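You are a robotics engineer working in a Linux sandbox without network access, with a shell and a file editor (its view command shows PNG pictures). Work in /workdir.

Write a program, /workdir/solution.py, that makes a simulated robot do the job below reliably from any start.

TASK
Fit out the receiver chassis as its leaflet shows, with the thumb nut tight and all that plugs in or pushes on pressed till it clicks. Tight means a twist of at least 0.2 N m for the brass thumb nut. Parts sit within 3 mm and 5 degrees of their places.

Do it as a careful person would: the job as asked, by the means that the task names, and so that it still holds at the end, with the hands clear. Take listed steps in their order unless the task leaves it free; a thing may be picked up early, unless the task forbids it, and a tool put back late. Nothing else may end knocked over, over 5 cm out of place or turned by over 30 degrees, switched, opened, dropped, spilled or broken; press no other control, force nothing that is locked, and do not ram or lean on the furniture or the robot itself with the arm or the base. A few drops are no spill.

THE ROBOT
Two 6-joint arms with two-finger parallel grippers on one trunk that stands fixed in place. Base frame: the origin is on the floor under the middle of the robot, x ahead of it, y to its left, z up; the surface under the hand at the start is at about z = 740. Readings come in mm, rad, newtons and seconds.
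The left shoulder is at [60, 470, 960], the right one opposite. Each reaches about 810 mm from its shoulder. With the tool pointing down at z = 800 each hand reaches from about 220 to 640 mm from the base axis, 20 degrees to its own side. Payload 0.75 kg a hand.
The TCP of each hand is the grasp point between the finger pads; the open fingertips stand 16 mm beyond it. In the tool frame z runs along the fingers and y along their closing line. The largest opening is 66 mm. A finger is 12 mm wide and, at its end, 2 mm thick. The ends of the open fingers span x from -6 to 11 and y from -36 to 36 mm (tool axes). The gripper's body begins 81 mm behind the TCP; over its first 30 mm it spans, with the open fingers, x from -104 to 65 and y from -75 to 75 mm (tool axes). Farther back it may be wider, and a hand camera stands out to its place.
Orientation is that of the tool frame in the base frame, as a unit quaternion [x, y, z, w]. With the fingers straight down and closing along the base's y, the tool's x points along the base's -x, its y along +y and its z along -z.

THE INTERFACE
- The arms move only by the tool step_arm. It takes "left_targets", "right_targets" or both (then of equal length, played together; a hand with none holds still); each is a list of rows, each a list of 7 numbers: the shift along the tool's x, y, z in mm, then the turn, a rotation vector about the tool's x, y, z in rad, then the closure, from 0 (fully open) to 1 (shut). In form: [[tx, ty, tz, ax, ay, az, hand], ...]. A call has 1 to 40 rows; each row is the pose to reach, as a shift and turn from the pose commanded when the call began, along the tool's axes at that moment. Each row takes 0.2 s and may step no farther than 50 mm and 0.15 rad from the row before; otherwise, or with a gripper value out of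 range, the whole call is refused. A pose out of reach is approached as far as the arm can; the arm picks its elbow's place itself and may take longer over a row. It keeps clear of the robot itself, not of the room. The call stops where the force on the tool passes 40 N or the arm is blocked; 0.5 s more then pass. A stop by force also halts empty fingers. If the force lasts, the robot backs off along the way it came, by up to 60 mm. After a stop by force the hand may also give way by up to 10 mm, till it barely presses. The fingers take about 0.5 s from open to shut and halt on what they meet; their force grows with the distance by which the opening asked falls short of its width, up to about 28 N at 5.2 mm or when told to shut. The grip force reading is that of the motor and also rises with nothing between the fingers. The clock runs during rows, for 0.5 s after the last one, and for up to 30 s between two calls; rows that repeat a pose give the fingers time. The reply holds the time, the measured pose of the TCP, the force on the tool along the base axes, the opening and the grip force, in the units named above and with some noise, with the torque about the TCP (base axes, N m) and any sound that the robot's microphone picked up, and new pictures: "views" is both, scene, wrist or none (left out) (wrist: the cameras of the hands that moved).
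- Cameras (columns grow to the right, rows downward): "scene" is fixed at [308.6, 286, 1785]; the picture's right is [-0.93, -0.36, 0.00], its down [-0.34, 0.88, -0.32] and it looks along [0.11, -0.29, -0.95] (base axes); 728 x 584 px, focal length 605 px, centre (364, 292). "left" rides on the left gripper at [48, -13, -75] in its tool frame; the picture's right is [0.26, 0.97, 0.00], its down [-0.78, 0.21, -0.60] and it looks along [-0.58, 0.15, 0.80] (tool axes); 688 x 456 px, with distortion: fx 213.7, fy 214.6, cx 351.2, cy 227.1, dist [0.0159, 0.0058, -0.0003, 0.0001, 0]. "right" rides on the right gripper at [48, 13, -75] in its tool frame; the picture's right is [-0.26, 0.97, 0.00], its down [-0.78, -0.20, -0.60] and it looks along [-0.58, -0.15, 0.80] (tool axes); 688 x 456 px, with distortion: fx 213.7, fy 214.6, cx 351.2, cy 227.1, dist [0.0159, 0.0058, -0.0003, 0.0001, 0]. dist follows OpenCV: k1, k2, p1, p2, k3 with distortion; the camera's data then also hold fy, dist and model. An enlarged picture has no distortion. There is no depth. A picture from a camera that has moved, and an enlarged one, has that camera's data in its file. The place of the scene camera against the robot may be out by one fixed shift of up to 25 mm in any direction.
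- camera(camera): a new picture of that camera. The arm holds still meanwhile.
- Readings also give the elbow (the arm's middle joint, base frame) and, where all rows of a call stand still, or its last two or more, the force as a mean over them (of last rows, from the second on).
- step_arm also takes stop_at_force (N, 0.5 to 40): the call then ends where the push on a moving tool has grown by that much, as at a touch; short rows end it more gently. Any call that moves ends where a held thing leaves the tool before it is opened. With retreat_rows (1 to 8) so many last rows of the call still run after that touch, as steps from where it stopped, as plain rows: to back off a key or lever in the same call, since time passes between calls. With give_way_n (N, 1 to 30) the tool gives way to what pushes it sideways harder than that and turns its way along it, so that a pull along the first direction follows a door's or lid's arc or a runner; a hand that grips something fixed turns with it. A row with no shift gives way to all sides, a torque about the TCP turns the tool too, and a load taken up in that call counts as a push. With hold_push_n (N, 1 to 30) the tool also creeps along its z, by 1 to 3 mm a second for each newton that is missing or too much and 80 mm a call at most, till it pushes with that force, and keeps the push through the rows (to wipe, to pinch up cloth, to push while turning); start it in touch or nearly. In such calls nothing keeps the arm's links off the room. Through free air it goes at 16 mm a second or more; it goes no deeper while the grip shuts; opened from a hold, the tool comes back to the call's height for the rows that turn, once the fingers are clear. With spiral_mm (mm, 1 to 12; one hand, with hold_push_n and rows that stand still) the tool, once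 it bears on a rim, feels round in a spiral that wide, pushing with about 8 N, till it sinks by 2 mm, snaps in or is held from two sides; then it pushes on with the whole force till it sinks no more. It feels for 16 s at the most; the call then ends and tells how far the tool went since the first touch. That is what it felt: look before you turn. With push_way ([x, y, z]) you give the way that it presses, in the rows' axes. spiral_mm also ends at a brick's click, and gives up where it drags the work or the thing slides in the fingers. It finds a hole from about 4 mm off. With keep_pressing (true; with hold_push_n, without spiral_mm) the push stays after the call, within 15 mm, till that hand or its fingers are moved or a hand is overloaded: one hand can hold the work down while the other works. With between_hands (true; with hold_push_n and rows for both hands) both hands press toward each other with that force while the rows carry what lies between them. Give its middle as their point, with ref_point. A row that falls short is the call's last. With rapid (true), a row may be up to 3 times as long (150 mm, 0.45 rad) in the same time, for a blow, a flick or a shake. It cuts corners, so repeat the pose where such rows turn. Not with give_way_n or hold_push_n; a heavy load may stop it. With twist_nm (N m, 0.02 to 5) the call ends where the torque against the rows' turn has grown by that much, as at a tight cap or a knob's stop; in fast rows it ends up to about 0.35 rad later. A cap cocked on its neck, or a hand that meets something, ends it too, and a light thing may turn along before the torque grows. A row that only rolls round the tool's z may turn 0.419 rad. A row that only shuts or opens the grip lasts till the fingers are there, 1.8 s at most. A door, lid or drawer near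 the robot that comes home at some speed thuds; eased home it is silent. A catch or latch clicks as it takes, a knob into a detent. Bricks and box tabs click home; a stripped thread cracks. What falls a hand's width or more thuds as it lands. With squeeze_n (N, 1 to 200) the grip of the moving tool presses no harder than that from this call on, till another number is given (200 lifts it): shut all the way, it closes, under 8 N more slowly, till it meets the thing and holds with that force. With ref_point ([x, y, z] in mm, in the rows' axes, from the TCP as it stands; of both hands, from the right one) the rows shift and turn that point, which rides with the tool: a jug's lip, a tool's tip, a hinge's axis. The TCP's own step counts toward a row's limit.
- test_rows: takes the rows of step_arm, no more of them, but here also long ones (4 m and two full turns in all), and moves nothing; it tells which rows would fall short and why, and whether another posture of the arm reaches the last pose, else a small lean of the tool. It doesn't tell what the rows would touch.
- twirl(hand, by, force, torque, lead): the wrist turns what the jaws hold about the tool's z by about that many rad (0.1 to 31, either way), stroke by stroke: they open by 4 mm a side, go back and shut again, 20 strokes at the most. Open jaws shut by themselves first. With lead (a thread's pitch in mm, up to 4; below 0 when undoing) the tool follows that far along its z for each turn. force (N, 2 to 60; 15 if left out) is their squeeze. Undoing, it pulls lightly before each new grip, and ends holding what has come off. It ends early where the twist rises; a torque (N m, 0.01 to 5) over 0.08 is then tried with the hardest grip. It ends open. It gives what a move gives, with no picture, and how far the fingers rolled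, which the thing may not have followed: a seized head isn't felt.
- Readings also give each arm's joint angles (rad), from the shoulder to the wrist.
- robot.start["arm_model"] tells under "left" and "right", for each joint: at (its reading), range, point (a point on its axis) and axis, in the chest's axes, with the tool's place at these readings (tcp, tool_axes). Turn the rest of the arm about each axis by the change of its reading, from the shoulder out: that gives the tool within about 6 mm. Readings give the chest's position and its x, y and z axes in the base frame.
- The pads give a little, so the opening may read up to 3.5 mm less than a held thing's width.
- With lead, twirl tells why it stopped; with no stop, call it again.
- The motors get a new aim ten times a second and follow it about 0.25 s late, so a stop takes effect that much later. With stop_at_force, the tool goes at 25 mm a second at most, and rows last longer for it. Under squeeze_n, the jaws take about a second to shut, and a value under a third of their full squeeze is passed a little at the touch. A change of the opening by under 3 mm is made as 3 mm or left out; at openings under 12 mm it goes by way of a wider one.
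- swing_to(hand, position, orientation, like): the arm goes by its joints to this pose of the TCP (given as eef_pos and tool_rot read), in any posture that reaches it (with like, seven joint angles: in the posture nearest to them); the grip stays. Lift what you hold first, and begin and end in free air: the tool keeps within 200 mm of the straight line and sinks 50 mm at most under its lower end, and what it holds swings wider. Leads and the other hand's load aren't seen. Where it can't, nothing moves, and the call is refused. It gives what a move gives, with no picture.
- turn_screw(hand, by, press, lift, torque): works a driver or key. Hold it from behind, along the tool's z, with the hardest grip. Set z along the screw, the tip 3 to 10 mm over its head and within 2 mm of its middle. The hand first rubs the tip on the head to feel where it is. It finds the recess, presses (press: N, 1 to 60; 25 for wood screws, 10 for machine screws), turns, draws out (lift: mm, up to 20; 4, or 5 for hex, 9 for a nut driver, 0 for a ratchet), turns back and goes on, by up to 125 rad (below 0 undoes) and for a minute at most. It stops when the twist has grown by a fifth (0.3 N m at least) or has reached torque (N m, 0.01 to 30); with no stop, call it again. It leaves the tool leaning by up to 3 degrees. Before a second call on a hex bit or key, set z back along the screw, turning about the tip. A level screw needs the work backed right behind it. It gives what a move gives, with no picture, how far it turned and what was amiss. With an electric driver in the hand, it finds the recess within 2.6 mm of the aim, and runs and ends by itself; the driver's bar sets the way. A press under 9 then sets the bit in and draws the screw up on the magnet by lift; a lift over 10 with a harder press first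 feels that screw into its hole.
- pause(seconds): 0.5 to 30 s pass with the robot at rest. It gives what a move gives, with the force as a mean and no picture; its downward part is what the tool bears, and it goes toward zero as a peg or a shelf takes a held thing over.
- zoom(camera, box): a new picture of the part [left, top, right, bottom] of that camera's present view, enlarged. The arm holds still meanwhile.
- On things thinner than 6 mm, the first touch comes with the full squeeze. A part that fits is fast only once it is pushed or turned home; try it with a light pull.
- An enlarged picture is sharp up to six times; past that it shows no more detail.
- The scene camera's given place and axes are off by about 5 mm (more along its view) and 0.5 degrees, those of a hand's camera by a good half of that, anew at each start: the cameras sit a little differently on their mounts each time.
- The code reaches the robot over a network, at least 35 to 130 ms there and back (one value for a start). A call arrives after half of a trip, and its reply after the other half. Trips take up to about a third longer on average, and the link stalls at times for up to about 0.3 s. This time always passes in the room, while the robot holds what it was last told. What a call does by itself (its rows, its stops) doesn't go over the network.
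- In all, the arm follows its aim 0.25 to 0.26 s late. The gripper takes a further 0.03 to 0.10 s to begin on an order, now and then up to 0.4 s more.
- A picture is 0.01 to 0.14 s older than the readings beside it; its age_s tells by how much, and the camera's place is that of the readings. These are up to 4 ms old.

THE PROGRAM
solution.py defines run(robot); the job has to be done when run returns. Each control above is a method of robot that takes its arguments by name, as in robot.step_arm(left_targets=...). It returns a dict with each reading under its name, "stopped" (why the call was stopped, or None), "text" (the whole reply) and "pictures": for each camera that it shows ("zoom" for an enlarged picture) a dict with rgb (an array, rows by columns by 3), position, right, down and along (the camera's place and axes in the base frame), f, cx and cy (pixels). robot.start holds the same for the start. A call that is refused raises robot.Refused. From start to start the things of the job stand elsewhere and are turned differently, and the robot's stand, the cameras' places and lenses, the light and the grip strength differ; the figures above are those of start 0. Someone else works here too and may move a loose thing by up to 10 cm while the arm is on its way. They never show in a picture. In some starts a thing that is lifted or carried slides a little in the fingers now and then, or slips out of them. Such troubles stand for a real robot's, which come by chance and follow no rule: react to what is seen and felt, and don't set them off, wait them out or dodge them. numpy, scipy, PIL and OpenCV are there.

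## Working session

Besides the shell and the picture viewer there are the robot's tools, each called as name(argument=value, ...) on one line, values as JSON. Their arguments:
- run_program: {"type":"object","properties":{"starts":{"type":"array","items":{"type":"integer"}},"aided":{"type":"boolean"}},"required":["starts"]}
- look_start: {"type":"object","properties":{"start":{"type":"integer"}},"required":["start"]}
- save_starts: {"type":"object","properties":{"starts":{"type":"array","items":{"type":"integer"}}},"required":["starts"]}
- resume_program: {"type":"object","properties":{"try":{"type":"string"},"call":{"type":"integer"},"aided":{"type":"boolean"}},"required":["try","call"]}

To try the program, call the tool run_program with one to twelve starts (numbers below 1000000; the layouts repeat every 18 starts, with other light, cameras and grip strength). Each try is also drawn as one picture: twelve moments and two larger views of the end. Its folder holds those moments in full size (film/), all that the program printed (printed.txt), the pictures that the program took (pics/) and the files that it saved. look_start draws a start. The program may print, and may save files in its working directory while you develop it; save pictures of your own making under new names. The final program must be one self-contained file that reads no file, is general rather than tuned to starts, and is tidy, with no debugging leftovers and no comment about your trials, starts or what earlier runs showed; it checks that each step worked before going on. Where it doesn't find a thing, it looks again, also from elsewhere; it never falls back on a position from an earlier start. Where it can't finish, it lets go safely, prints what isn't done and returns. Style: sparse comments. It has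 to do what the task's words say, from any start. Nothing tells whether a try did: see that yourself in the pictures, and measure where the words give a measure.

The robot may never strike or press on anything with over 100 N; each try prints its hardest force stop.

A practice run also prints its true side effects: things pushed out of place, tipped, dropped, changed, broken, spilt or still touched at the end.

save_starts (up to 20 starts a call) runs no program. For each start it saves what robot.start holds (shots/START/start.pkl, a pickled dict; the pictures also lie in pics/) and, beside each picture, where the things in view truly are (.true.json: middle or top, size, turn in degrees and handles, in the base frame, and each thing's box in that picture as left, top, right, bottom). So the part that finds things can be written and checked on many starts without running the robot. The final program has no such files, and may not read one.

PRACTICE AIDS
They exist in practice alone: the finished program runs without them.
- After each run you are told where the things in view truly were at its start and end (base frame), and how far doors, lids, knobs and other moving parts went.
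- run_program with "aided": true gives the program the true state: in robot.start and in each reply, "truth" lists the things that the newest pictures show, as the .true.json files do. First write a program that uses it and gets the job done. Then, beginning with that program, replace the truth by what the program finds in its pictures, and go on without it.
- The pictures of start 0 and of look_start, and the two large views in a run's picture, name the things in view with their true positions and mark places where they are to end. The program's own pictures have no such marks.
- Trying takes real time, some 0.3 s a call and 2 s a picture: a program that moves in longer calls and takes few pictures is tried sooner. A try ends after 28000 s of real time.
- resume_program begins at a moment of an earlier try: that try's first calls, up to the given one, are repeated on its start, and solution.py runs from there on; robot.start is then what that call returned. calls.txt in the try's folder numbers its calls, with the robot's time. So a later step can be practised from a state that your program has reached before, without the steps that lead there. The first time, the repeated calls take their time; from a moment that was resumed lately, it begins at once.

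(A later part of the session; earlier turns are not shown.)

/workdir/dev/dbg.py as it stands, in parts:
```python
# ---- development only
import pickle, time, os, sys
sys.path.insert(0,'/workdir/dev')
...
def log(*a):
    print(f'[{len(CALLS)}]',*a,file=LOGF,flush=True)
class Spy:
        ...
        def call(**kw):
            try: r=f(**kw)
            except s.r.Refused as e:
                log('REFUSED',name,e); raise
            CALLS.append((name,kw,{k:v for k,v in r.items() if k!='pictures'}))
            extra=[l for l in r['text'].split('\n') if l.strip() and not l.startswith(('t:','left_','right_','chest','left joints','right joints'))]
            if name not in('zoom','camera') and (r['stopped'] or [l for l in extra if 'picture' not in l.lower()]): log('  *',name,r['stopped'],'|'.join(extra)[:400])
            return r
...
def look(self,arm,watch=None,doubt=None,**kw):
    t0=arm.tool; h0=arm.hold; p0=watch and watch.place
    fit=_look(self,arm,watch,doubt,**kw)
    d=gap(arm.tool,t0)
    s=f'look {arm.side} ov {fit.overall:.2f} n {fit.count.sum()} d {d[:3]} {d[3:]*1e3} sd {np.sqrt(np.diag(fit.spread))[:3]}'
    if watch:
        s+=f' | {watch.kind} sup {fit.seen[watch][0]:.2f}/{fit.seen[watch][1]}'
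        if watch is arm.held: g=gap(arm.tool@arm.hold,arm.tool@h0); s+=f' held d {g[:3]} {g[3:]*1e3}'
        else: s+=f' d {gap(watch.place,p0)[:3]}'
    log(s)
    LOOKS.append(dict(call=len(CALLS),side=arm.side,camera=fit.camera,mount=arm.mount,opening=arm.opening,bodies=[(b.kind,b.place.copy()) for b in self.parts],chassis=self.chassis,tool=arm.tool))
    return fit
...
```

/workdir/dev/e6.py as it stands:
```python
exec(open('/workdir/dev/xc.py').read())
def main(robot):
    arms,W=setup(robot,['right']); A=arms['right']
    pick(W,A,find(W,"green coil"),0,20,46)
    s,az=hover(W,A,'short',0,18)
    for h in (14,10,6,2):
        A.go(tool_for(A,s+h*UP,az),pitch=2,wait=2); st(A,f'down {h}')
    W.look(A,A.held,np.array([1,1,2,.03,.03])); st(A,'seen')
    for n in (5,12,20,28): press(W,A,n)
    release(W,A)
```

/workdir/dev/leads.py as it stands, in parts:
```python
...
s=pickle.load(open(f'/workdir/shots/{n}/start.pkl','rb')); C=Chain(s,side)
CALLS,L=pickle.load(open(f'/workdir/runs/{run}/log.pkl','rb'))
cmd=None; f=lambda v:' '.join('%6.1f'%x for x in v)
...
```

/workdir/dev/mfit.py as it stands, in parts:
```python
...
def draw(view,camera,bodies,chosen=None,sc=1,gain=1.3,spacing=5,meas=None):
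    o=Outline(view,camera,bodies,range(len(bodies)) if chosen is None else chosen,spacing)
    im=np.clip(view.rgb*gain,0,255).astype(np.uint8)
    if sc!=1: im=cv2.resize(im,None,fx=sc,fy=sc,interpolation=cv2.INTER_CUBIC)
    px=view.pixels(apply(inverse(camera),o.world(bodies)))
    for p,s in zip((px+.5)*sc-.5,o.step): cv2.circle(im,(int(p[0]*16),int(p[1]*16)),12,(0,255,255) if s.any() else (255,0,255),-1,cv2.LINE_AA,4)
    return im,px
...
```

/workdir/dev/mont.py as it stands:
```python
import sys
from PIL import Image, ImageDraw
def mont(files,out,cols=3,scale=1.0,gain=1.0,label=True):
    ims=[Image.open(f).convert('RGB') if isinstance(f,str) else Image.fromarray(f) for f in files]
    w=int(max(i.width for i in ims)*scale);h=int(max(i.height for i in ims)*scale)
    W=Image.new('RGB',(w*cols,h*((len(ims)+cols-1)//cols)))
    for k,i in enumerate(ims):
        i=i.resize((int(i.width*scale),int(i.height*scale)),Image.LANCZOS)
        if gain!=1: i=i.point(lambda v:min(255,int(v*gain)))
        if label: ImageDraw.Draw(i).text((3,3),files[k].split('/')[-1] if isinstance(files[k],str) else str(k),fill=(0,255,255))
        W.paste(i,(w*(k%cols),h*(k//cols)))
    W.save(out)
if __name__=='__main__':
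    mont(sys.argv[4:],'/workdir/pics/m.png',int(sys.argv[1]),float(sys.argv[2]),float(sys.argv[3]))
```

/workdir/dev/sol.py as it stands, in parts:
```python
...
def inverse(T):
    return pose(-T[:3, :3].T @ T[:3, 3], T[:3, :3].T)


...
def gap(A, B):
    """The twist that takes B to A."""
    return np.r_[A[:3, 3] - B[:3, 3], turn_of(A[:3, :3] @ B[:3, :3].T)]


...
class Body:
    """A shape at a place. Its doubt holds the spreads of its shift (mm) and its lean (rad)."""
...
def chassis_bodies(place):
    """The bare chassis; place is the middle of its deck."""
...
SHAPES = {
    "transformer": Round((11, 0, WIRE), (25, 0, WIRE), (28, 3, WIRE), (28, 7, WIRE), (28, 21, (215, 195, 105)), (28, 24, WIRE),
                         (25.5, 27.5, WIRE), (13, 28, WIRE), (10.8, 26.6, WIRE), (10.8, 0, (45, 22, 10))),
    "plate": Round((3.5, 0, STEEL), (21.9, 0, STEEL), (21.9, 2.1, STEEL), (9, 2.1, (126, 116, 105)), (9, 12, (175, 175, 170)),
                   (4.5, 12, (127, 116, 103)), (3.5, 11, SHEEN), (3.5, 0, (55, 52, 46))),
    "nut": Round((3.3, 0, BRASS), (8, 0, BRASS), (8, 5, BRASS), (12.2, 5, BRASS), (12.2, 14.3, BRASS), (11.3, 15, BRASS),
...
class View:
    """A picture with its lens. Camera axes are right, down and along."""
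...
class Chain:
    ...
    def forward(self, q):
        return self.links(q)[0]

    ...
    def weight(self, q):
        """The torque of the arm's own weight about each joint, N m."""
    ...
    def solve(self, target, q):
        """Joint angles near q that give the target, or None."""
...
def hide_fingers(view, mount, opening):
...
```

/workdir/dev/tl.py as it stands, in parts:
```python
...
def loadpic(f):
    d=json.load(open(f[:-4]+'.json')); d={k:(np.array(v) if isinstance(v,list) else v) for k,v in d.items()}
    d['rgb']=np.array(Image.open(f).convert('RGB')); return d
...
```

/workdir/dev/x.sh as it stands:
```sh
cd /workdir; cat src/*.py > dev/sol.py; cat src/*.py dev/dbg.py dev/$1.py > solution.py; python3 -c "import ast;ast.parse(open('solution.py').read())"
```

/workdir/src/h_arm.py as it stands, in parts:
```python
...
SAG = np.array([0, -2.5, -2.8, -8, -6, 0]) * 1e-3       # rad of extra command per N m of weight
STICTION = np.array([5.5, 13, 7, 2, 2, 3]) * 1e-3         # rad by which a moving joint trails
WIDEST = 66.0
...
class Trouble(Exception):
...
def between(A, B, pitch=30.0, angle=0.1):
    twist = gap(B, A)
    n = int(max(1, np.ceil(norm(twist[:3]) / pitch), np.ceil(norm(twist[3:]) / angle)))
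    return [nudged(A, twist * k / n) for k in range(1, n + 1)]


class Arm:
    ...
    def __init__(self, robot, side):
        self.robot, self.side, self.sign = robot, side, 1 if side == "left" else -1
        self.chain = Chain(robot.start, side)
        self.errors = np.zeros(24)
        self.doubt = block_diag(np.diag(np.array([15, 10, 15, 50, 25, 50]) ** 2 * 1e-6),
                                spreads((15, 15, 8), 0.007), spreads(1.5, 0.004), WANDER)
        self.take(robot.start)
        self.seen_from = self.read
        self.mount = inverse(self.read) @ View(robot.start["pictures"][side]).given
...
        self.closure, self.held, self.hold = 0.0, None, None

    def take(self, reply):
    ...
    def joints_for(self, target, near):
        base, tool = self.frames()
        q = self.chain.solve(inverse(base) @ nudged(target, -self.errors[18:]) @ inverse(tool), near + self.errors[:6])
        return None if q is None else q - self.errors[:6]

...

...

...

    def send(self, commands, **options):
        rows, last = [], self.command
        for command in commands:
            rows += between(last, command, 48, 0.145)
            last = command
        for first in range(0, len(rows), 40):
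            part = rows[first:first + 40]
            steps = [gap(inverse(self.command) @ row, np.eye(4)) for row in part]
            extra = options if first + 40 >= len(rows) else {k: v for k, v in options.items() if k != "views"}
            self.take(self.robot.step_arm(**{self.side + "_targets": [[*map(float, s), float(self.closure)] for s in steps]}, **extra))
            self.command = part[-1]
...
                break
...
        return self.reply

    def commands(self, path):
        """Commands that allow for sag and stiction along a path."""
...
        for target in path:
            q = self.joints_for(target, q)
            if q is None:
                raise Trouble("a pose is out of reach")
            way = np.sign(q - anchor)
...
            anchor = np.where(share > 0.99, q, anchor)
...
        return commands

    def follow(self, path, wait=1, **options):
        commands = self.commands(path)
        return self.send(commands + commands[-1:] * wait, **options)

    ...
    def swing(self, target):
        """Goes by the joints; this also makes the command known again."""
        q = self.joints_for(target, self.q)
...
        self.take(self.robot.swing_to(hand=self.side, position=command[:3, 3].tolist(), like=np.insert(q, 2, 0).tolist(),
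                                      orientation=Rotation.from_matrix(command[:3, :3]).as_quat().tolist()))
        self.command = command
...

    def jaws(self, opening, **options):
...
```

View /workdir/pics/m.png

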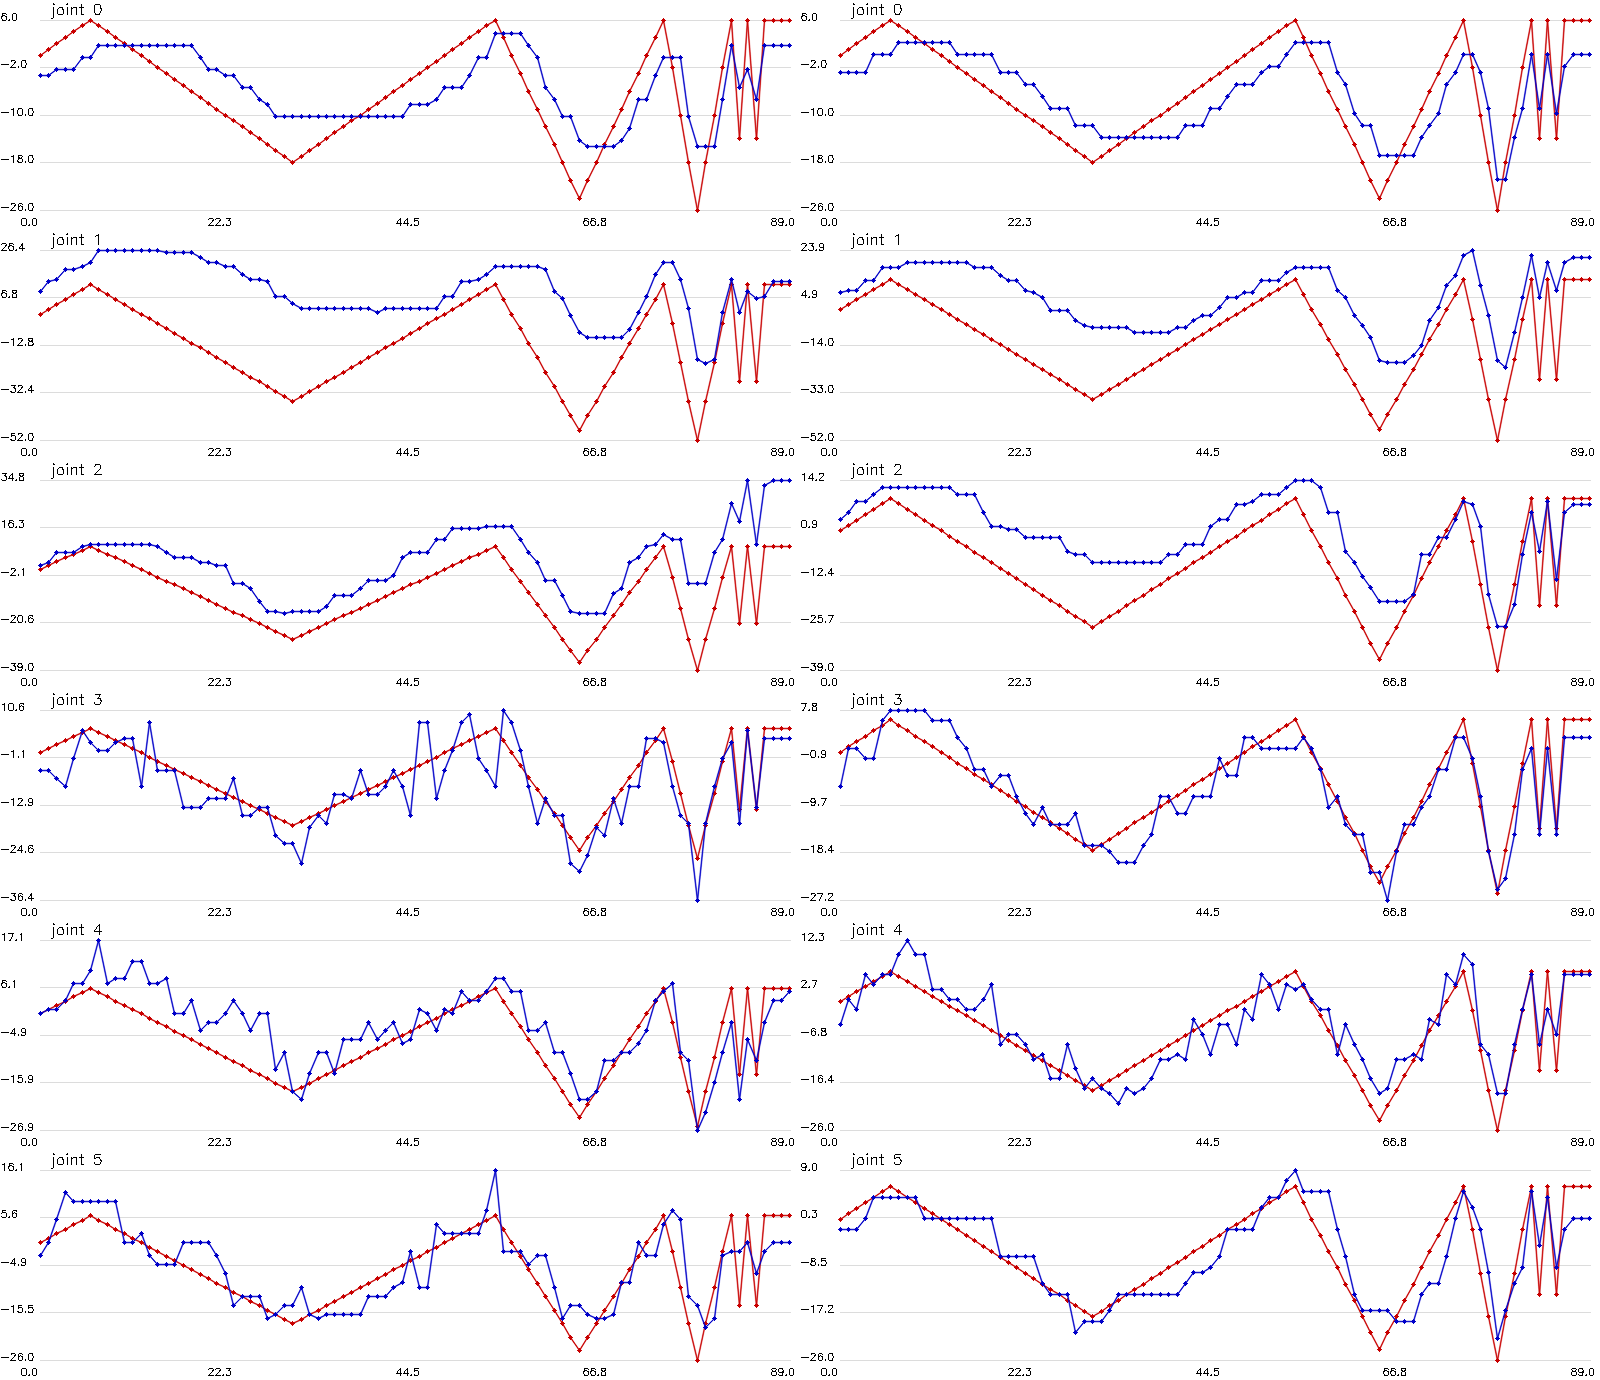

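```bash
cd /workdir; python3 - <<'E'
import re
s=open('src/h_arm.py').read()
s=s.replace("STICTION = np.array([4, 13, 7, 3, 3, 5]) * 1e-3 ","STICTION = np.array([5.5, 13, 7, 2, 2, 3]) * 1e-3 ")
a=s.index('    def send(self'); b=s.index('    def follow(self')
s=s[:a]+'''    def resting(self, q, lead):
        """The command that leaves the joints at q, with the aims ahead of them by lead."""
        return self.chain.forward(q + SAG * self.chain.weight(q) + lead)

    def reckon(self, known=True):
        """Rows count from the command, which can't be read: it is taken to lie within the joints' stiction."""
        aims = self.chain.solve(self.command, self.q) if known else None
        self.lead = np.zeros(6) if aims is None else np.clip(aims - self.q - SAG * self.chain.weight(self.q), -STICTION, STICTION)
        self.command = self.resting(self.q, self.lead)

    def send(self, commands, **options):
        rows, last = [], self.command
        for command in commands:
            rows += between(last, command, 48, 0.145)
            last = command
        for first in range(0, len(rows), 40):
            part = rows[first:first + 40]
            steps = [gap(inverse(self.command) @ row, np.eye(4)) for row in part]
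            extra = options if first + 40 >= len(rows) else {k: v for k, v in options.items() if k != "views"}
            self.take(self.robot.step_arm(**{self.side + "_targets": [[*map(float, s), float(self.closure)] for s in steps]}, **extra))
            self.command = part[-1]
            if self.reply["stopped"]:
                break
        self.reckon(not self.reply["stopped"])
        return self.reply

    def commands(self, path):
        """Commands that allow for sag and stiction along a path."""
        q, anchor, lead, commands = self.q, self.q, self.lead, []
        for target in path:
            q = self.joints_for(target, q)
            if q is None:
                raise Trouble("a pose is out of reach")
            way = np.sign(q - anchor)
            share = np.clip(np.abs(q - anchor) / 0.003 - 0.3, 0, 1)
            lead = lead + share * (way * STICTION - lead)
            anchor = np.where(share > 0.99, q, anchor)
            commands.append(self.resting(q, lead))
        return commands

'''+s[b:]
s=s.replace("def follow(self, path, wait=0,","def follow(self, path, wait=1,")
s=s.replace("        self.command = self.chain.forward(self.q + SAG * self.chain.weight(self.q))\n        self.closure","        self.reckon(False)\n        self.closure")
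s=s.replace("        command = self.chain.forward(q + SAG * self.chain.weight(q))\n","        command = self.resting(q, 0)\n").replace("        self.command = command\n","        self.command = command\n        self.reckon()\n")
open('src/h_arm.py','w').write(s)
E
sed -i 's/A.lead()/A.lead/' dev/xc.py
sed -i 's/find(W,.green coil.),0,35,46/find(W,"green coil"),0,20,46/' dev/e6.py; sh dev/x.sh e6
```

```text
(no output)
```

run_program(starts=[0])

```text
start 0: the program crashed; ended at 54 s after 29 calls; force stops 0; side effects: rx coil green is still touched; picture: runs/015_start0/film.png
truly, at the start (base frame, mm): ring transformer middle [380.0, 247.0, 754.0], turned -77.0 degrees; clamping plate middle [361.0, 328.0, 746.0], turned -119.0 degrees; brass thumb nut middle [405.0, 131.0, 747.0], turned -73.0 degrees; small black knob middle [395.0, -87.0, 749.0], turned -129.0 degrees; small black knob middle [368.0, -219.0, 749.0], turned -116.0 degrees; brown tuning knob middle [398.0, -280.0, 749.0], turned -107.0 degrees; cream voltage plug middle [450.0, 277.0, 758.0], turned -56.0 degrees; red coil middle [518.0, -191.0, 769.0], turned -52.0 degrees; yellow coil middle [577.0, -276.0, 769.0], turned -33.0 degrees; green coil middle [496.0, -270.0, 769.0], turned 38.0 degrees; copper coil can middle [577.0, -201.0, 775.0], turned 66.0 degrees; copper coil can middle [587.0, 350.0, 775.0], turned 85.0 degrees; big blue capacitor middle [577.0, 241.0, 778.0], turned 127.0 degrees; short clear tube middle [642.0, 248.0, 778.0], turned 168.0 degrees; short clear tube middle [644.0, -218.0, 778.0], turned -155.0 degrees; silver screening can middle [704.0, -206.0, 781.0], turned -94.0 degrees
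truly, at the end (base frame, mm): ring transformer middle [380.0, 247.0, 754.0], turned -77.0 degrees; clamping plate middle [361.0, 328.0, 746.0], turned -119.0 degrees; brass thumb nut middle [405.0, 131.0, 747.0], turned -73.0 degrees; small black knob middle [395.0, -87.0, 749.0], turned -129.0 degrees; small black knob middle [368.0, -219.0, 749.0], turned -116.0 degrees; brown tuning knob middle [398.0, -280.0, 749.0], turned -107.0 degrees; cream voltage plug middle [450.0, 277.0, 758.0], turned -56.0 degrees; red coil middle [518.0, -191.0, 769.0], turned -52.0 degrees; yellow coil middle [577.0, -276.0, 769.0], turned -33.0 degrees; green coil middle [495.0, -272.0, 922.0], turned 38.0 degrees; copper coil can middle [577.0, -201.0, 775.0], turned 66.0 degrees; copper coil can middle [587.0, 350.0, 775.0], turned 85.0 degrees; big blue capacitor middle [577.0, 241.0, 778.0], turned 127.0 degrees; short clear tube middle [642.0, 248.0, 778.0], turned 168.0 degrees; short clear tube middle [644.0, -218.0, 778.0], turned -155.0 degrees; silver screening can middle [704.0, -206.0, 781.0], turned -94.0 degrees
Traceback (most recent call last):
  File "solution.py", line 1030, in run
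    try: main(Spy(robot))
         ~~~~^^^^^^^^^^^^
  File "solution.py", line 1037, in main
    s,az=hover(W,A,'short',0,18)
         ~~~~~^^^^^^^^^^^^^^^^^^
  File "<string>", line 51, in hover
  File "solution.py", line 899, in go
    return self.follow(path[1:], **options)
           ~~~~~~~~~~~^^^^^^^^^^^^^^^^^^^^^
  File "solution.py", line 892, in follow
    commands = self.commands(path)
  File "solution.py", line 883, in commands
    raise Trouble("a pose is out of reach")
<run_path>.Trouble: a pose is out of reach
```

```bash
cd /workdir; cat runs/015_start0/log.txt | cut -c1-260 | tail -n +8
```

```text
[20] look right ov 0.58 n 550 d [1.55 1.29 1.  ] [-2.42 -2.61  2.22] sd [0.53 0.66 0.53] | green coil sup 0.56/116 d [ 1.64 -0.35 -0.  ]
[21] look right ov 0.57 n 535 d [-0.97  0.05  0.38] [-0.34 -0.29  1.81] sd [0.46 0.65 0.44] | green coil sup 0.61/136 d [-0.54  0.08 -0.  ]
[21] miss [ 2.73 -1.1   0.96 -0.   -0.    0.01]
[22] look right ov 0.56 n 510 d [-0.09 -0.21  0.31] [ 2.63  1.05 -0.67] sd [0.62 0.71 0.43] | green coil sup 0.52/173 d [-0.35 -0.32 -0.  ]
[22] miss [ 2.15  1.65  2.25 -0.   -0.   -0.  ]
[26] settle True [-0.59  0.02  0.06 -0.   -0.    0.  ]
[27] shut tcp [ 507.16 -278.44  785.83] F [ 4.4  2.8 -0.2] M [ 0.    0.09 -0.04] op 22.4 gf 27.9 lead [ -3.45 -10.68   3.66   0.13   2.    -0.59]
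[27] look right ov 0.50 n 365 d [ 0.17  0.46 -0.33] [-5.6  -0.43 -1.53] sd [0.48 0.55 0.36] | green coil sup 0.41/120 d [-0.05 -0.6  -0.  ]
[28] lift tcp [ 506.55 -278.87  814.25] F [-0.2  0.  -3. ] M [-0.03 -0.11  0.05] op 22.4 gf 27.9 lead [ -3.73 -13.    -5.44   2.    -2.    -3.  ] foot [ 505.69 -279.82  768.76] lean [5.59 7.22]
[28] look right ov 0.55 n 455 d [ 0.48  0.17 -0.08] [-2.16 -1.76 -0.89] sd [0.36 0.5  0.36] | green coil sup 0.61/121 held d [ 1.04  0.38 -2.69] [-16.53  37.04  -0.28]
[29] look right ov 0.58 n 748 d [-0.36 -0.52 -1.64] [7.43 2.32 0.4 ] sd [0.56 0.4  0.55] | green coil sup 0.59/121 held d [ 0.25  0.1  -0.32] [ 5.75  3.06 -0.31]
```

```bash
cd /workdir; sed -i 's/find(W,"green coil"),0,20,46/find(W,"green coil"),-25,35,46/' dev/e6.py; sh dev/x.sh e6
```

```text
(no output)
```

run_program(starts=[0])

```text
start 0: the program ran to its end; ended at 84 s after 46 calls; force stops 1, the hardest at 40 N; side effects: none; picture: runs/016_start0/film.png
truly, at the start (base frame, mm): ring transformer middle [380.0, 247.0, 754.0], turned -77.0 degrees; clamping plate middle [361.0, 328.0, 746.0], turned -119.0 degrees; brass thumb nut middle [405.0, 131.0, 747.0], turned -73.0 degrees; small black knob middle [395.0, -87.0, 749.0], turned -129.0 degrees; small black knob middle [368.0, -219.0, 749.0], turned -116.0 degrees; brown tuning knob middle [398.0, -280.0, 749.0], turned -107.0 degrees; cream voltage plug middle [450.0, 277.0, 758.0], turned -56.0 degrees; red coil middle [518.0, -191.0, 769.0], turned -52.0 degrees; yellow coil middle [577.0, -276.0, 769.0], turned -33.0 degrees; green coil middle [496.0, -270.0, 769.0], turned 38.0 degrees; copper coil can middle [577.0, -201.0, 775.0], turned 66.0 degrees; copper coil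 can middle [587.0, 350.0, 775.0], turned 85.0 degrees; big blue capacitor middle [577.0, 241.0, 778.0], turned 127.0 degrees; short clear tube middle [642.0, 248.0, 778.0], turned 168.0 degrees; short clear tube middle [644.0, -218.0, 778.0], turned -155.0 degrees; silver screening can middle [704.0, -206.0, 781.0], turned -94.0 degrees
truly, at the end (base frame, mm): ring transformer middle [380.0, 247.0, 754.0], turned -77.0 degrees; clamping plate middle [361.0, 328.0, 746.0], turned -119.0 degrees; brass thumb nut middle [405.0, 131.0, 747.0], turned -73.0 degrees; small black knob middle [395.0, -87.0, 749.0], turned -129.0 degrees; small black knob middle [368.0, -219.0, 749.0], turned -116.0 degrees; brown tuning knob middle [398.0, -280.0, 749.0], turned -107.0 degrees; cream voltage plug middle [450.0, 277.0, 758.0], turned -56.0 degrees; red coil middle [518.0, -191.0, 769.0], turned -52.0 degrees; yellow coil middle [577.0, -276.0, 769.0], turned -33.0 degrees; green coil middle [479.0, 59.0, 817.0], turned 90.0 degrees; copper coil can middle [577.0, -201.0, 775.0], turned 66.0 degrees; copper coil can middle [587.0, 350.0, 775.0], turned 85.0 degrees; big blue capacitor middle [577.0, 241.0, 778.0], turned 127.0 degrees; short clear tube middle [642.0, 248.0, 778.0], turned 168.0 degrees; short clear tube middle [644.0, -218.0, 778.0], turned -155.0 degrees; silver screening can middle [704.0, -206.0, 781.0], turned -94.0 degrees
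```

```bash
cd /workdir; cat runs/016_start0/log.txt | cut -c1-260 | tail -n +11
```

```text
[22] look right ov 0.50 n 328 d [-0.64 -0.03  1.25] [ 4.22  1.42 -0.65] sd [0.65 0.75 0.4 ] | green coil sup 0.49/181 d [ 0.5   0.28 -0.  ]
[22] miss [ 3.63  2.4   2.68  0.01 -0.01  0.  ]
[23] settle True [ 0.86 -0.13  0.84 -0.01 -0.01  0.01]
[24] shut tcp [ 508.78 -276.8   785.54] F [-0.5 -0.6  0.5] M [-0.06  0.01  0.04] op 22.4 gf 28.7 lead [-4.76  5.6  -5.92  2.    2.   -3.  ]
[24] look right ov 0.51 n 363 d [ 0.56 -0.16  0.29] [-6.95  4.58 -3.57] sd [0.41 0.56 0.28] | green coil sup 0.45/133 d [-0.4   0.55 -0.  ]
[25] lift tcp [ 509.74 -277.76  815.89] F [ 0.   0.3 -2.6] M [0.05 0.02 0.07] op 22.4 gf 28.2 lead [ -1.19 -12.25  -6.41  -2.     2.     3.  ] foot [ 508.46 -277.64  770.06] lean [ 1.76 -3.52]
[25] look right ov 0.52 n 410 d [-0.41  0.21 -0.78] [ 1.69 -1.15  1.84] sd [0.48 0.58 0.47] | green coil sup 0.56/134 held d [ 0.74 -0.4  -0.94] [-1.06 40.43  0.21]
[26] look right ov 0.61 n 506 d [ 0.26 -0.18 -0.5 ] [ 3.16 -2.17  1.44] sd [0.63 0.62 0.73] | green coil sup 0.62/132 held d [ 0.05  0.01 -0.05] [ 2.61  2.69 -0.09]
[27] look right ov 0.66 n 921 d [ 0.55 -0.29  0.01] [ 6.26  0.25 -3.96] sd [0.21 0.22 0.25] | green coil sup 0.57/132 held d [-0.12 -0.02 -0.01] [-3.56  1.22  0.02]
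[27] above tcp [489.94  50.09 875.58] F [1.7 1.6 1.9] M [-0.06  0.09 -0.02] op 22.4 gf 28.1 lead [ 5.5   7.91  7.   -2.   -2.    3.  ] foot [491.08  51.38 828.79] lean [ 3.98 -3.63]
[28] look right ov 0.57 n 978 d [ 0.14  0.16 -0.02] [-0.28  1.55  0.54] sd [0.15 0.16 0.21] | green coil sup 0.52/133 held d [-0.41 -0.08  0.17] [ 3.47  3.93 -0.02]
[28] hover tcp [490.27  47.9  845.24] F [2.2 1.1 1.7] M [-0.1   0.1   0.02] op 22.4 gf 28.3 lead [ 5.5   6.43  7.    2.   -1.17 -3.  ] foot [491.25  48.62 798.62] lean [2.72 3.5 ]
[28] seat [489.5  50.5 784. ]
[34] settled False 6 tcp [487.86  48.14 847.78] F [-1.6 -2.2  0.4] M [ 0.03 -0.06  0.03] op 22.4 gf 27.7 lead [ 3.04 13.   -7.    2.    2.    0.83] foot [489.11  48.99 801.16] lean [-3.41  0.77]
[35] look right ov 0.58 n 978 d [-0.18 -0.08  0.12] [-1.02  0.33 -0.24] sd [0.14 0.15 0.2 ] | green coil sup 0.55/133 held d [-0.22 -0.16  0.08] [-1.01  1.53 -0.01]
[35] seen tcp [487.68  48.06 847.89] F [-1.6 -2.2  0.4] M [ 0.03 -0.06  0.03] op 22.4 gf 27.7 lead [ 3.04 13.   -7.    2.    2.    0.83] foot [488.7   48.7  801.36] lean [-1.55  2.8 ]
[36] down 14 tcp [487.65  48.48 846.38] F [-5.2 -6.4 -0.5] M [ 0.02 -0.04  0.04] op 22.4 gf 28.2 lead [ 1.58 13.   -7.    2.   -2.   -3.  ] foot [488.58  49.02 799.84] lean [0.37 5.06]
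[37] down 10 tcp [487.91  49.78 840.74] F [-5.4 -6.8  1.3] M [-0.02  0.04 -0.01] op 22.4 gf 28.0 lead [-0.83 12.23 -2.69  0.88 -2.   -3.  ] foot [488.53  50.52 794.2 ] lean [7.19 0.59]
[38] down 6 tcp [488.79  50.61 838.54] F [-0.6 -0.2  1.5] M [-0.07  0.07 -0.05] op 22.4 gf 27.8 lead [-1.04 13.    7.   -1.93 -2.   -3.  ] foot [489.7   51.52 792.  ] lean [ 0.92 -2.87]
[39] down 2 tcp [488.8   50.74 833.96] F [-0.3 -1.2  4.2] M [-0.17  0.17 -0.05] op 22.4 gf 28.1 lead [-0.5  13.    7.   -2.    0.26  3.  ] foot [489.85  51.72 787.43] lean [-2.28 -4.2 ]
[40] look right ov 0.57 n 893 d [0.06 0.06 0.01] [ 1.58 -0.81  1.15] sd [0.14 0.15 0.2 ] | green coil sup 0.51/116 held d [ 0.03  0.54 -0.11] [-4.79 12.18  0.06]
[40] seen tcp [488.86  50.8  833.97] F [-0.3 -1.2  4.2] M [-0.17  0.17 -0.05] op 22.4 gf 28.1 lead [-0.5  13.    7.   -2.    0.26  3.  ] foot [489.97  52.39 787.34] lean [ 9.11 -0.98]
[41] press 5 tcp [489.8   51.16 833.77] F [-3.2 -2.1  6.8] M [-0.09  0.1  -0.03] op 22.4 gf 28.0 lead [ 0.46 11.42  7.   -2.    2.    3.  ] foot [491.06  52.92 787.15] lean [ 5.79 -4.56]
[41] look right ov 0.56 n 902 d [-0.22  0.04 -0.06] [ 1.01  0.01 -0.16] sd [0.12 0.13 0.18] | green coil sup 0.49/119 held d [ 0.08  0.04 -0.1 ] [-12.94  16.19   0.17]
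[41] seen tcp [489.58  51.2  833.72] F [-3.2 -2.1  6.8] M [-0.09  0.1  -0.03] op 22.4 gf 28.0 lead [ 0.46 11.42  7.   -2.    2.    3.  ] foot [490.92  53.04 786.99] lean [21.98  7.38]
[42] press 12 tcp [491.11  53.18 833.91] F [-6.6 -7.8 13.7] M [-0.17  0.17  0.  ] op 22.4 gf 27.9 lead [ 0.51  9.15  5.08 -1.52  2.    1.81] foot [492.91  55.65 787.23] lean [12.08 -6.08]
[42] look right ov 0.54 n 899 d [-0.14 -0.14  0.11] [-0.33 -0.9   0.02] sd [0.13 0.13 0.2 ] | green coil sup 0.40/123 held d [0.35 0.61 0.13] [-24.59  23.25   0.41]
[42] seen tcp [490.97  53.04 834.01] F [-6.6 -7.8 13.7] M [-0.17  0.17  0.  ] op 22.4 gf 27.9 lead [ 0.51  9.15  5.08 -1.52  2.    1.81] foot [493.17  56.1  787.47] lean [34.43 18.85]
[43] press 20 tcp [491.8   54.5  832.58] F [ -9.9 -11.2  19.5] M [-0.25  0.26  0.04] op 22.4 gf 27.7 lead [-0.65  6.46 -0.92  2.    2.    3.  ] foot [494.67  57.88 786.09] lean [19.65 12.55]
[43] look right ov 0.53 n 896 d [-0.14 -0.2  -0.01] [ 0.87  0.77 -0.99] sd [0.12 0.13 0.19] | green coil sup 0.34/123 held d [ 0.04 -0.15  0.24] [-8.11  6.4   0.09]
[43] seen tcp [491.66  54.3  832.57] F [ -9.9 -11.2  19.5] M [-0.25  0.26  0.04] op 22.4 gf 27.7 lead [-0.65  6.46 -0.92  2.    2.    3.  ] foot [494.53  57.57 786.32] lean [26.82 19.76]
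[44]   * step_arm None heard: snap
[44] press 28 tcp [495.99  58.62 821.42] F [ -9.3 -11.2  24.9] M [-0.29  0.27  0.07] op 19.2 gf 28.5 lead [ -0.36 -13.    -5.69   2.     2.    -3.  ] foot [500.07  63.28 775.38] lean [  0.76 -10.41]
[44] look right ov 0.49 n 808 d [ 0.13  0.12 -0.15] [ 0.02 -0.51  1.67] sd [0.11 0.12 0.17] | green coil sup 0.15/99 held d [-0.61  0.15  0.32] [ 7.42 -6.52 -0.07]
[44] seen tcp [496.12  58.74 821.27] F [ -9.3 -11.2  24.9] M [-0.29  0.27  0.07] op 19.2 gf 28.5 lead [ -0.36 -13.    -5.69   2.     2.    -3.  ] foot [499.61  63.56 775.55] lean [ -6.25 -17.85]
[45]   * step_arm stopped in row 1 (right hand): the force on the tool passed its limit at 40 N (the readings are from after the stop); the commanded pose is now the measured one stops so far: 1, the hardest at 40 N|stopped in row 1 (right hand): the force on 
[45] open tcp [494.82  54.79 802.48] F [-0.7 -0.5  2. ] M [0.1  0.06 0.03] op 44.1 gf 0.0 lead [0. 0. 0. 0. 0. 0.] foot [497.58  58.81 756.63] lean [10.4  -1.03]
[45] look right ov 0.41 n 661 d [0.4  0.21 0.08] [1.22 0.72 0.36] sd [0.12 0.13 0.15] | green coil sup 0.10/151 d [ 0.08 -0.24  2.28]
[45] part at [499.7   63.32 777.82] [ 11.7  -32.03]
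[46]   * step_arm None stops so far: 1, the hardest at 40 N
[46] look right ov 0.55 n 1055 d [-0.05 -0.64 -0.  ] [-0.47 -1.7  -0.28] sd [0.16 0.18 0.23] | green coil sup 0.23/128 d [ 0.13 -0.45 -1.62]
[46] part at [499.83  62.87 776.2 ] [ -8.99 -38.84]
```

```bash
cd /workdir; ls runs/016_start0/pics | tr '\n' ' '; python3 dev/mont.py 2 1.2 1.4 runs/016_start0/pics/0{35,40,43,44,45,46}_right.png
```

```text
000_left.json 000_left.png 000_right.json 000_right.png 000_scene.json 000_scene.png 007_scene.json 007_scene.png 008_zoom.json 008_zoom.png 009_zoom.json 009_zoom.png 010_zoom.json 010_zoom.png 011_zoom.json 011_zoom.png 012_zoom.json 012_zoom.png 013_zoom.json 013_zoom.png 014_zoom.json 014_zoom.png 015_zoom.json 015_zoom.png 016_zoom.json 016_zoom.png 019_right.json 019_right.png 020_right.json 020_right.png 022_right.json 022_right.png 023_right.json 023_right.png 024_right.json 024_right.png 026_right.json 026_right.png 027_right.json 027_right.png 029_right.json 029_right.png 031_right.json 031_right.png 032_right.json 032_right.png 033_right.json 033_right.png 035_right.json 035_right.png 043_right.json 043_right.png 049_right.json 049_right.png 050_right.json 050_right.png 052_right.json 052_right.png 053_right.json 053_right.png 055_right.json 055_right.png 056_right.json 056_right.png 057_right.json 057_right.png Traceback (most recent call last):
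  File "/workdir/dev/mont.py", line 14, in <module>
    mont(sys.argv[4:],'/workdir/pics/m.png',int(sys.argv[1]),float(sys.argv[2]),float(sys.argv[3]))
    ~~~~^^^^^^^^^^^^^^^^^^^^^^^^^^^^^^^^^^^^^^^^^^^^^^^^^^^^^^^^^^^^^^^^^^^^^^^^^^^^^^^^^^^^^^^^^^^
  File "/workdir/dev/mont.py", line 4, in mont
    ims=[Image.open(f).convert('RGB') if isinstance(f,str) else Image.fromarray(f) for f in files]
         ~~~~~~~~~~^^^
    fp = builtins.open(filename, "rb")
FileNotFoundError: [Errno 2] No such file or directory: 'runs/016_start0/pics/040_right.png'
```

View /workdir/pics/m.png

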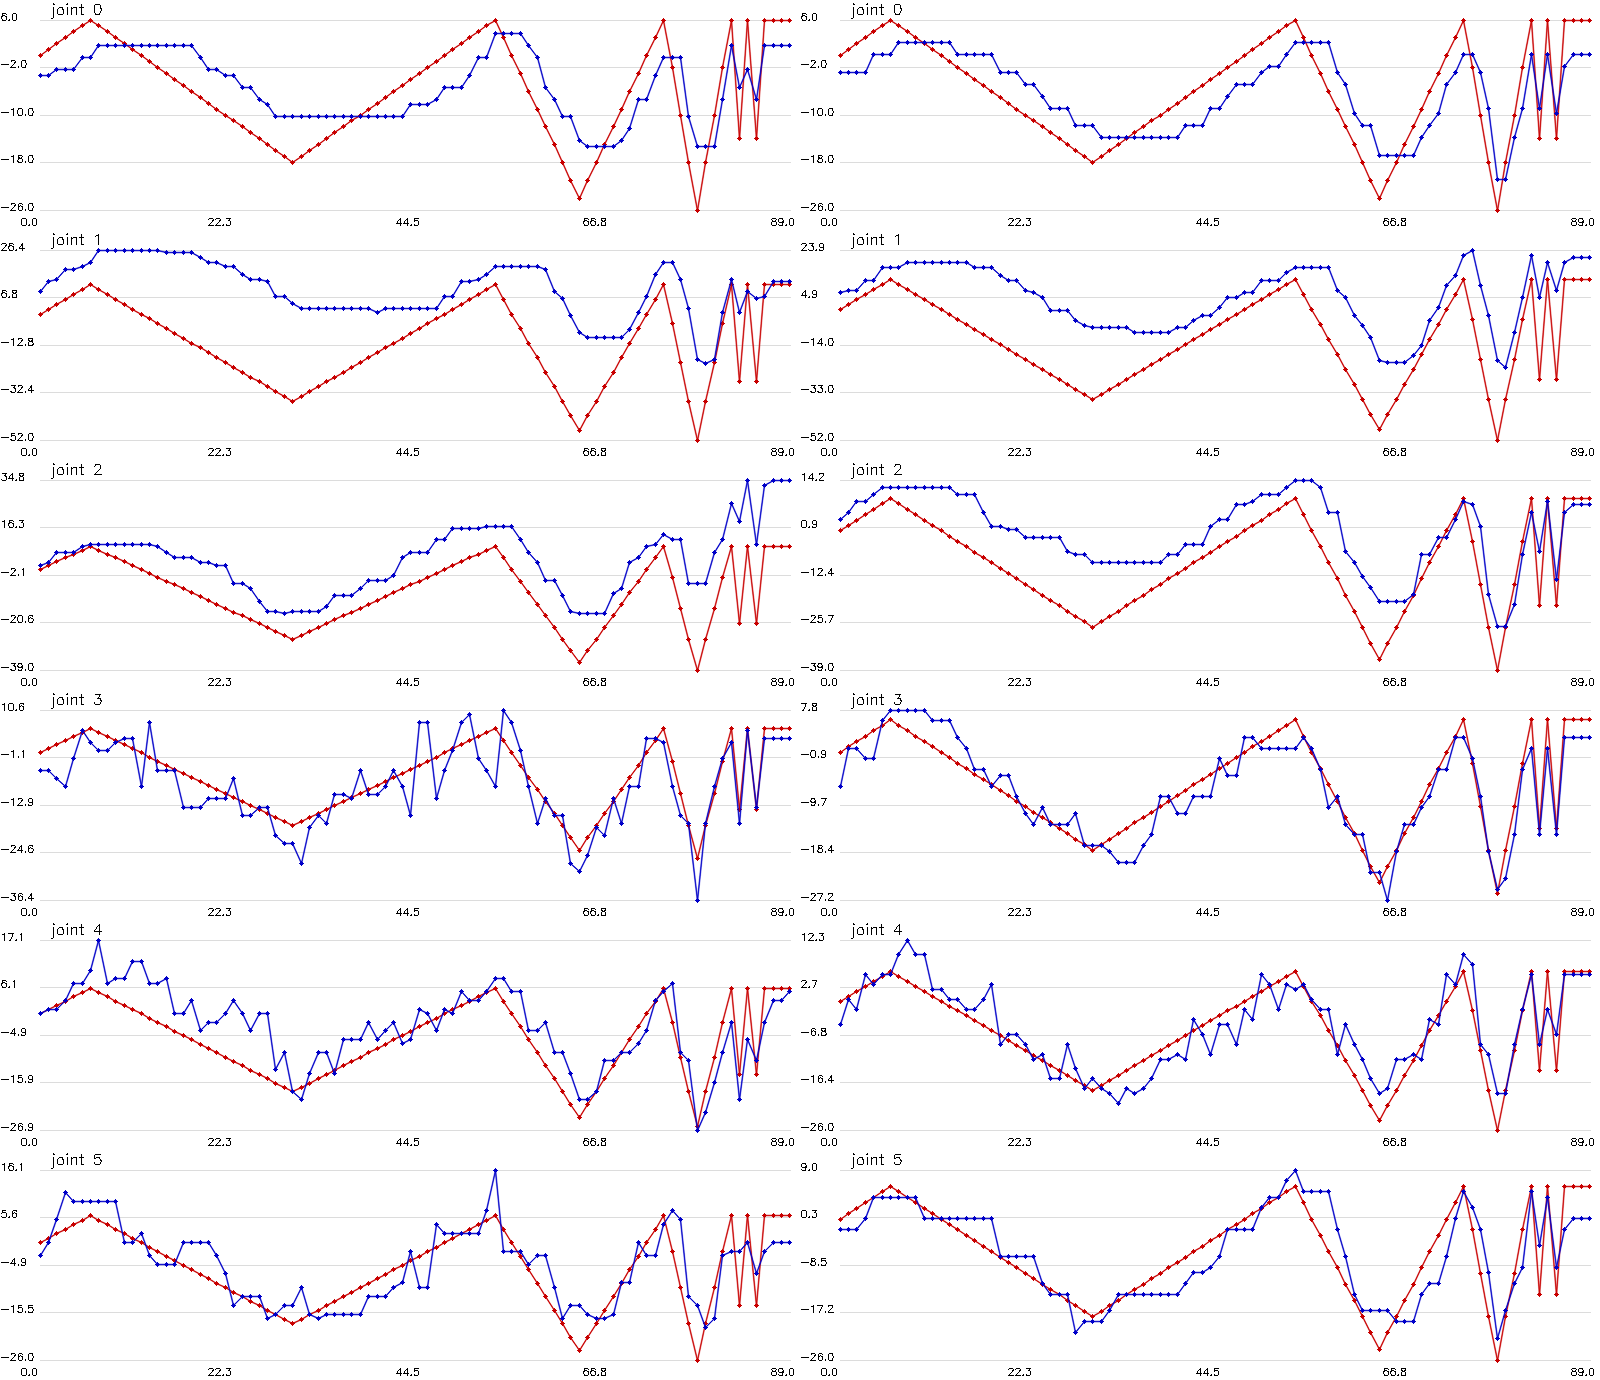

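```bash
cd /workdir; python3 - <<'E'
s=open('dev/dbg.py').read()
s=s.replace("LOOKS.append(dict(call=len(CALLS),","LOOKS.append(dict(call=len(CALLS),pic=max(glob.glob(f'pics/*_{arm.side}.png'),key=lambda f:int(f[5:].split('_')[0]),default=None),").replace("import pickle, time, os, sys","import pickle, time, os, sys, glob")
open('dev/dbg.py','w').write(s)
E
cat > dev/vl.py <<'E'
# view logged looks: vl.py run cols scale [-o overlay] [-c crop l,t,r,b] call...
import sys; sys.path.insert(0,'/workdir/dev')
from mfit import *
from mont import mont
a=sys.argv[1:]; over='-o' in a; a=[x for x in a if x!='-o']; crop=None
if '-c' in a: i=a.index('-c'); crop=list(map(int,a[i+1].split(','))); a=a[:i]+a[i+2:]
run='/workdir/runs/'+a[0]; cols=int(a[1]); sc=float(a[2])
C,L=pickle.load(open(run+'/log.pkl','rb')); ims=[]
for c in map(int,a[3:]):
    e=[l for l in L if l['call']<=c][-1]; v=View(loadpic(run+'/'+e['pic'])); hide_fingers(v,e['mount'],e['opening'])
    B=chassis_bodies(e['chassis'])+[Body(k,SHAPES[k],p) for k,p in e['bodies']]
    if over: im=draw(v,e['camera'],B,sc=sc,gain=1.4)[0]
    else: im=cv2.resize(np.clip(loadpic(run+'/'+e['pic'])['rgb']*1.4,0,255).astype(np.uint8),None,fx=sc,fy=sc,interpolation=cv2.INTER_CUBIC)
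    if crop: im=im[int(crop[1]*sc):int(crop[3]*sc),int(crop[0]*sc):int(crop[2]*sc)].copy()
    cv2.putText(im,str(e['call']),(4,24),0,.7,(0,255,0),2); ims.append(im)
mont(ims,'/workdir/pics/m.png',cols,1,1,False)
E
python3 dev/mont.py 2 1.2 1.4 runs/016_start0/pics/0{43,49,53,55,56,57}_right.png
```

```text
(no output)
```

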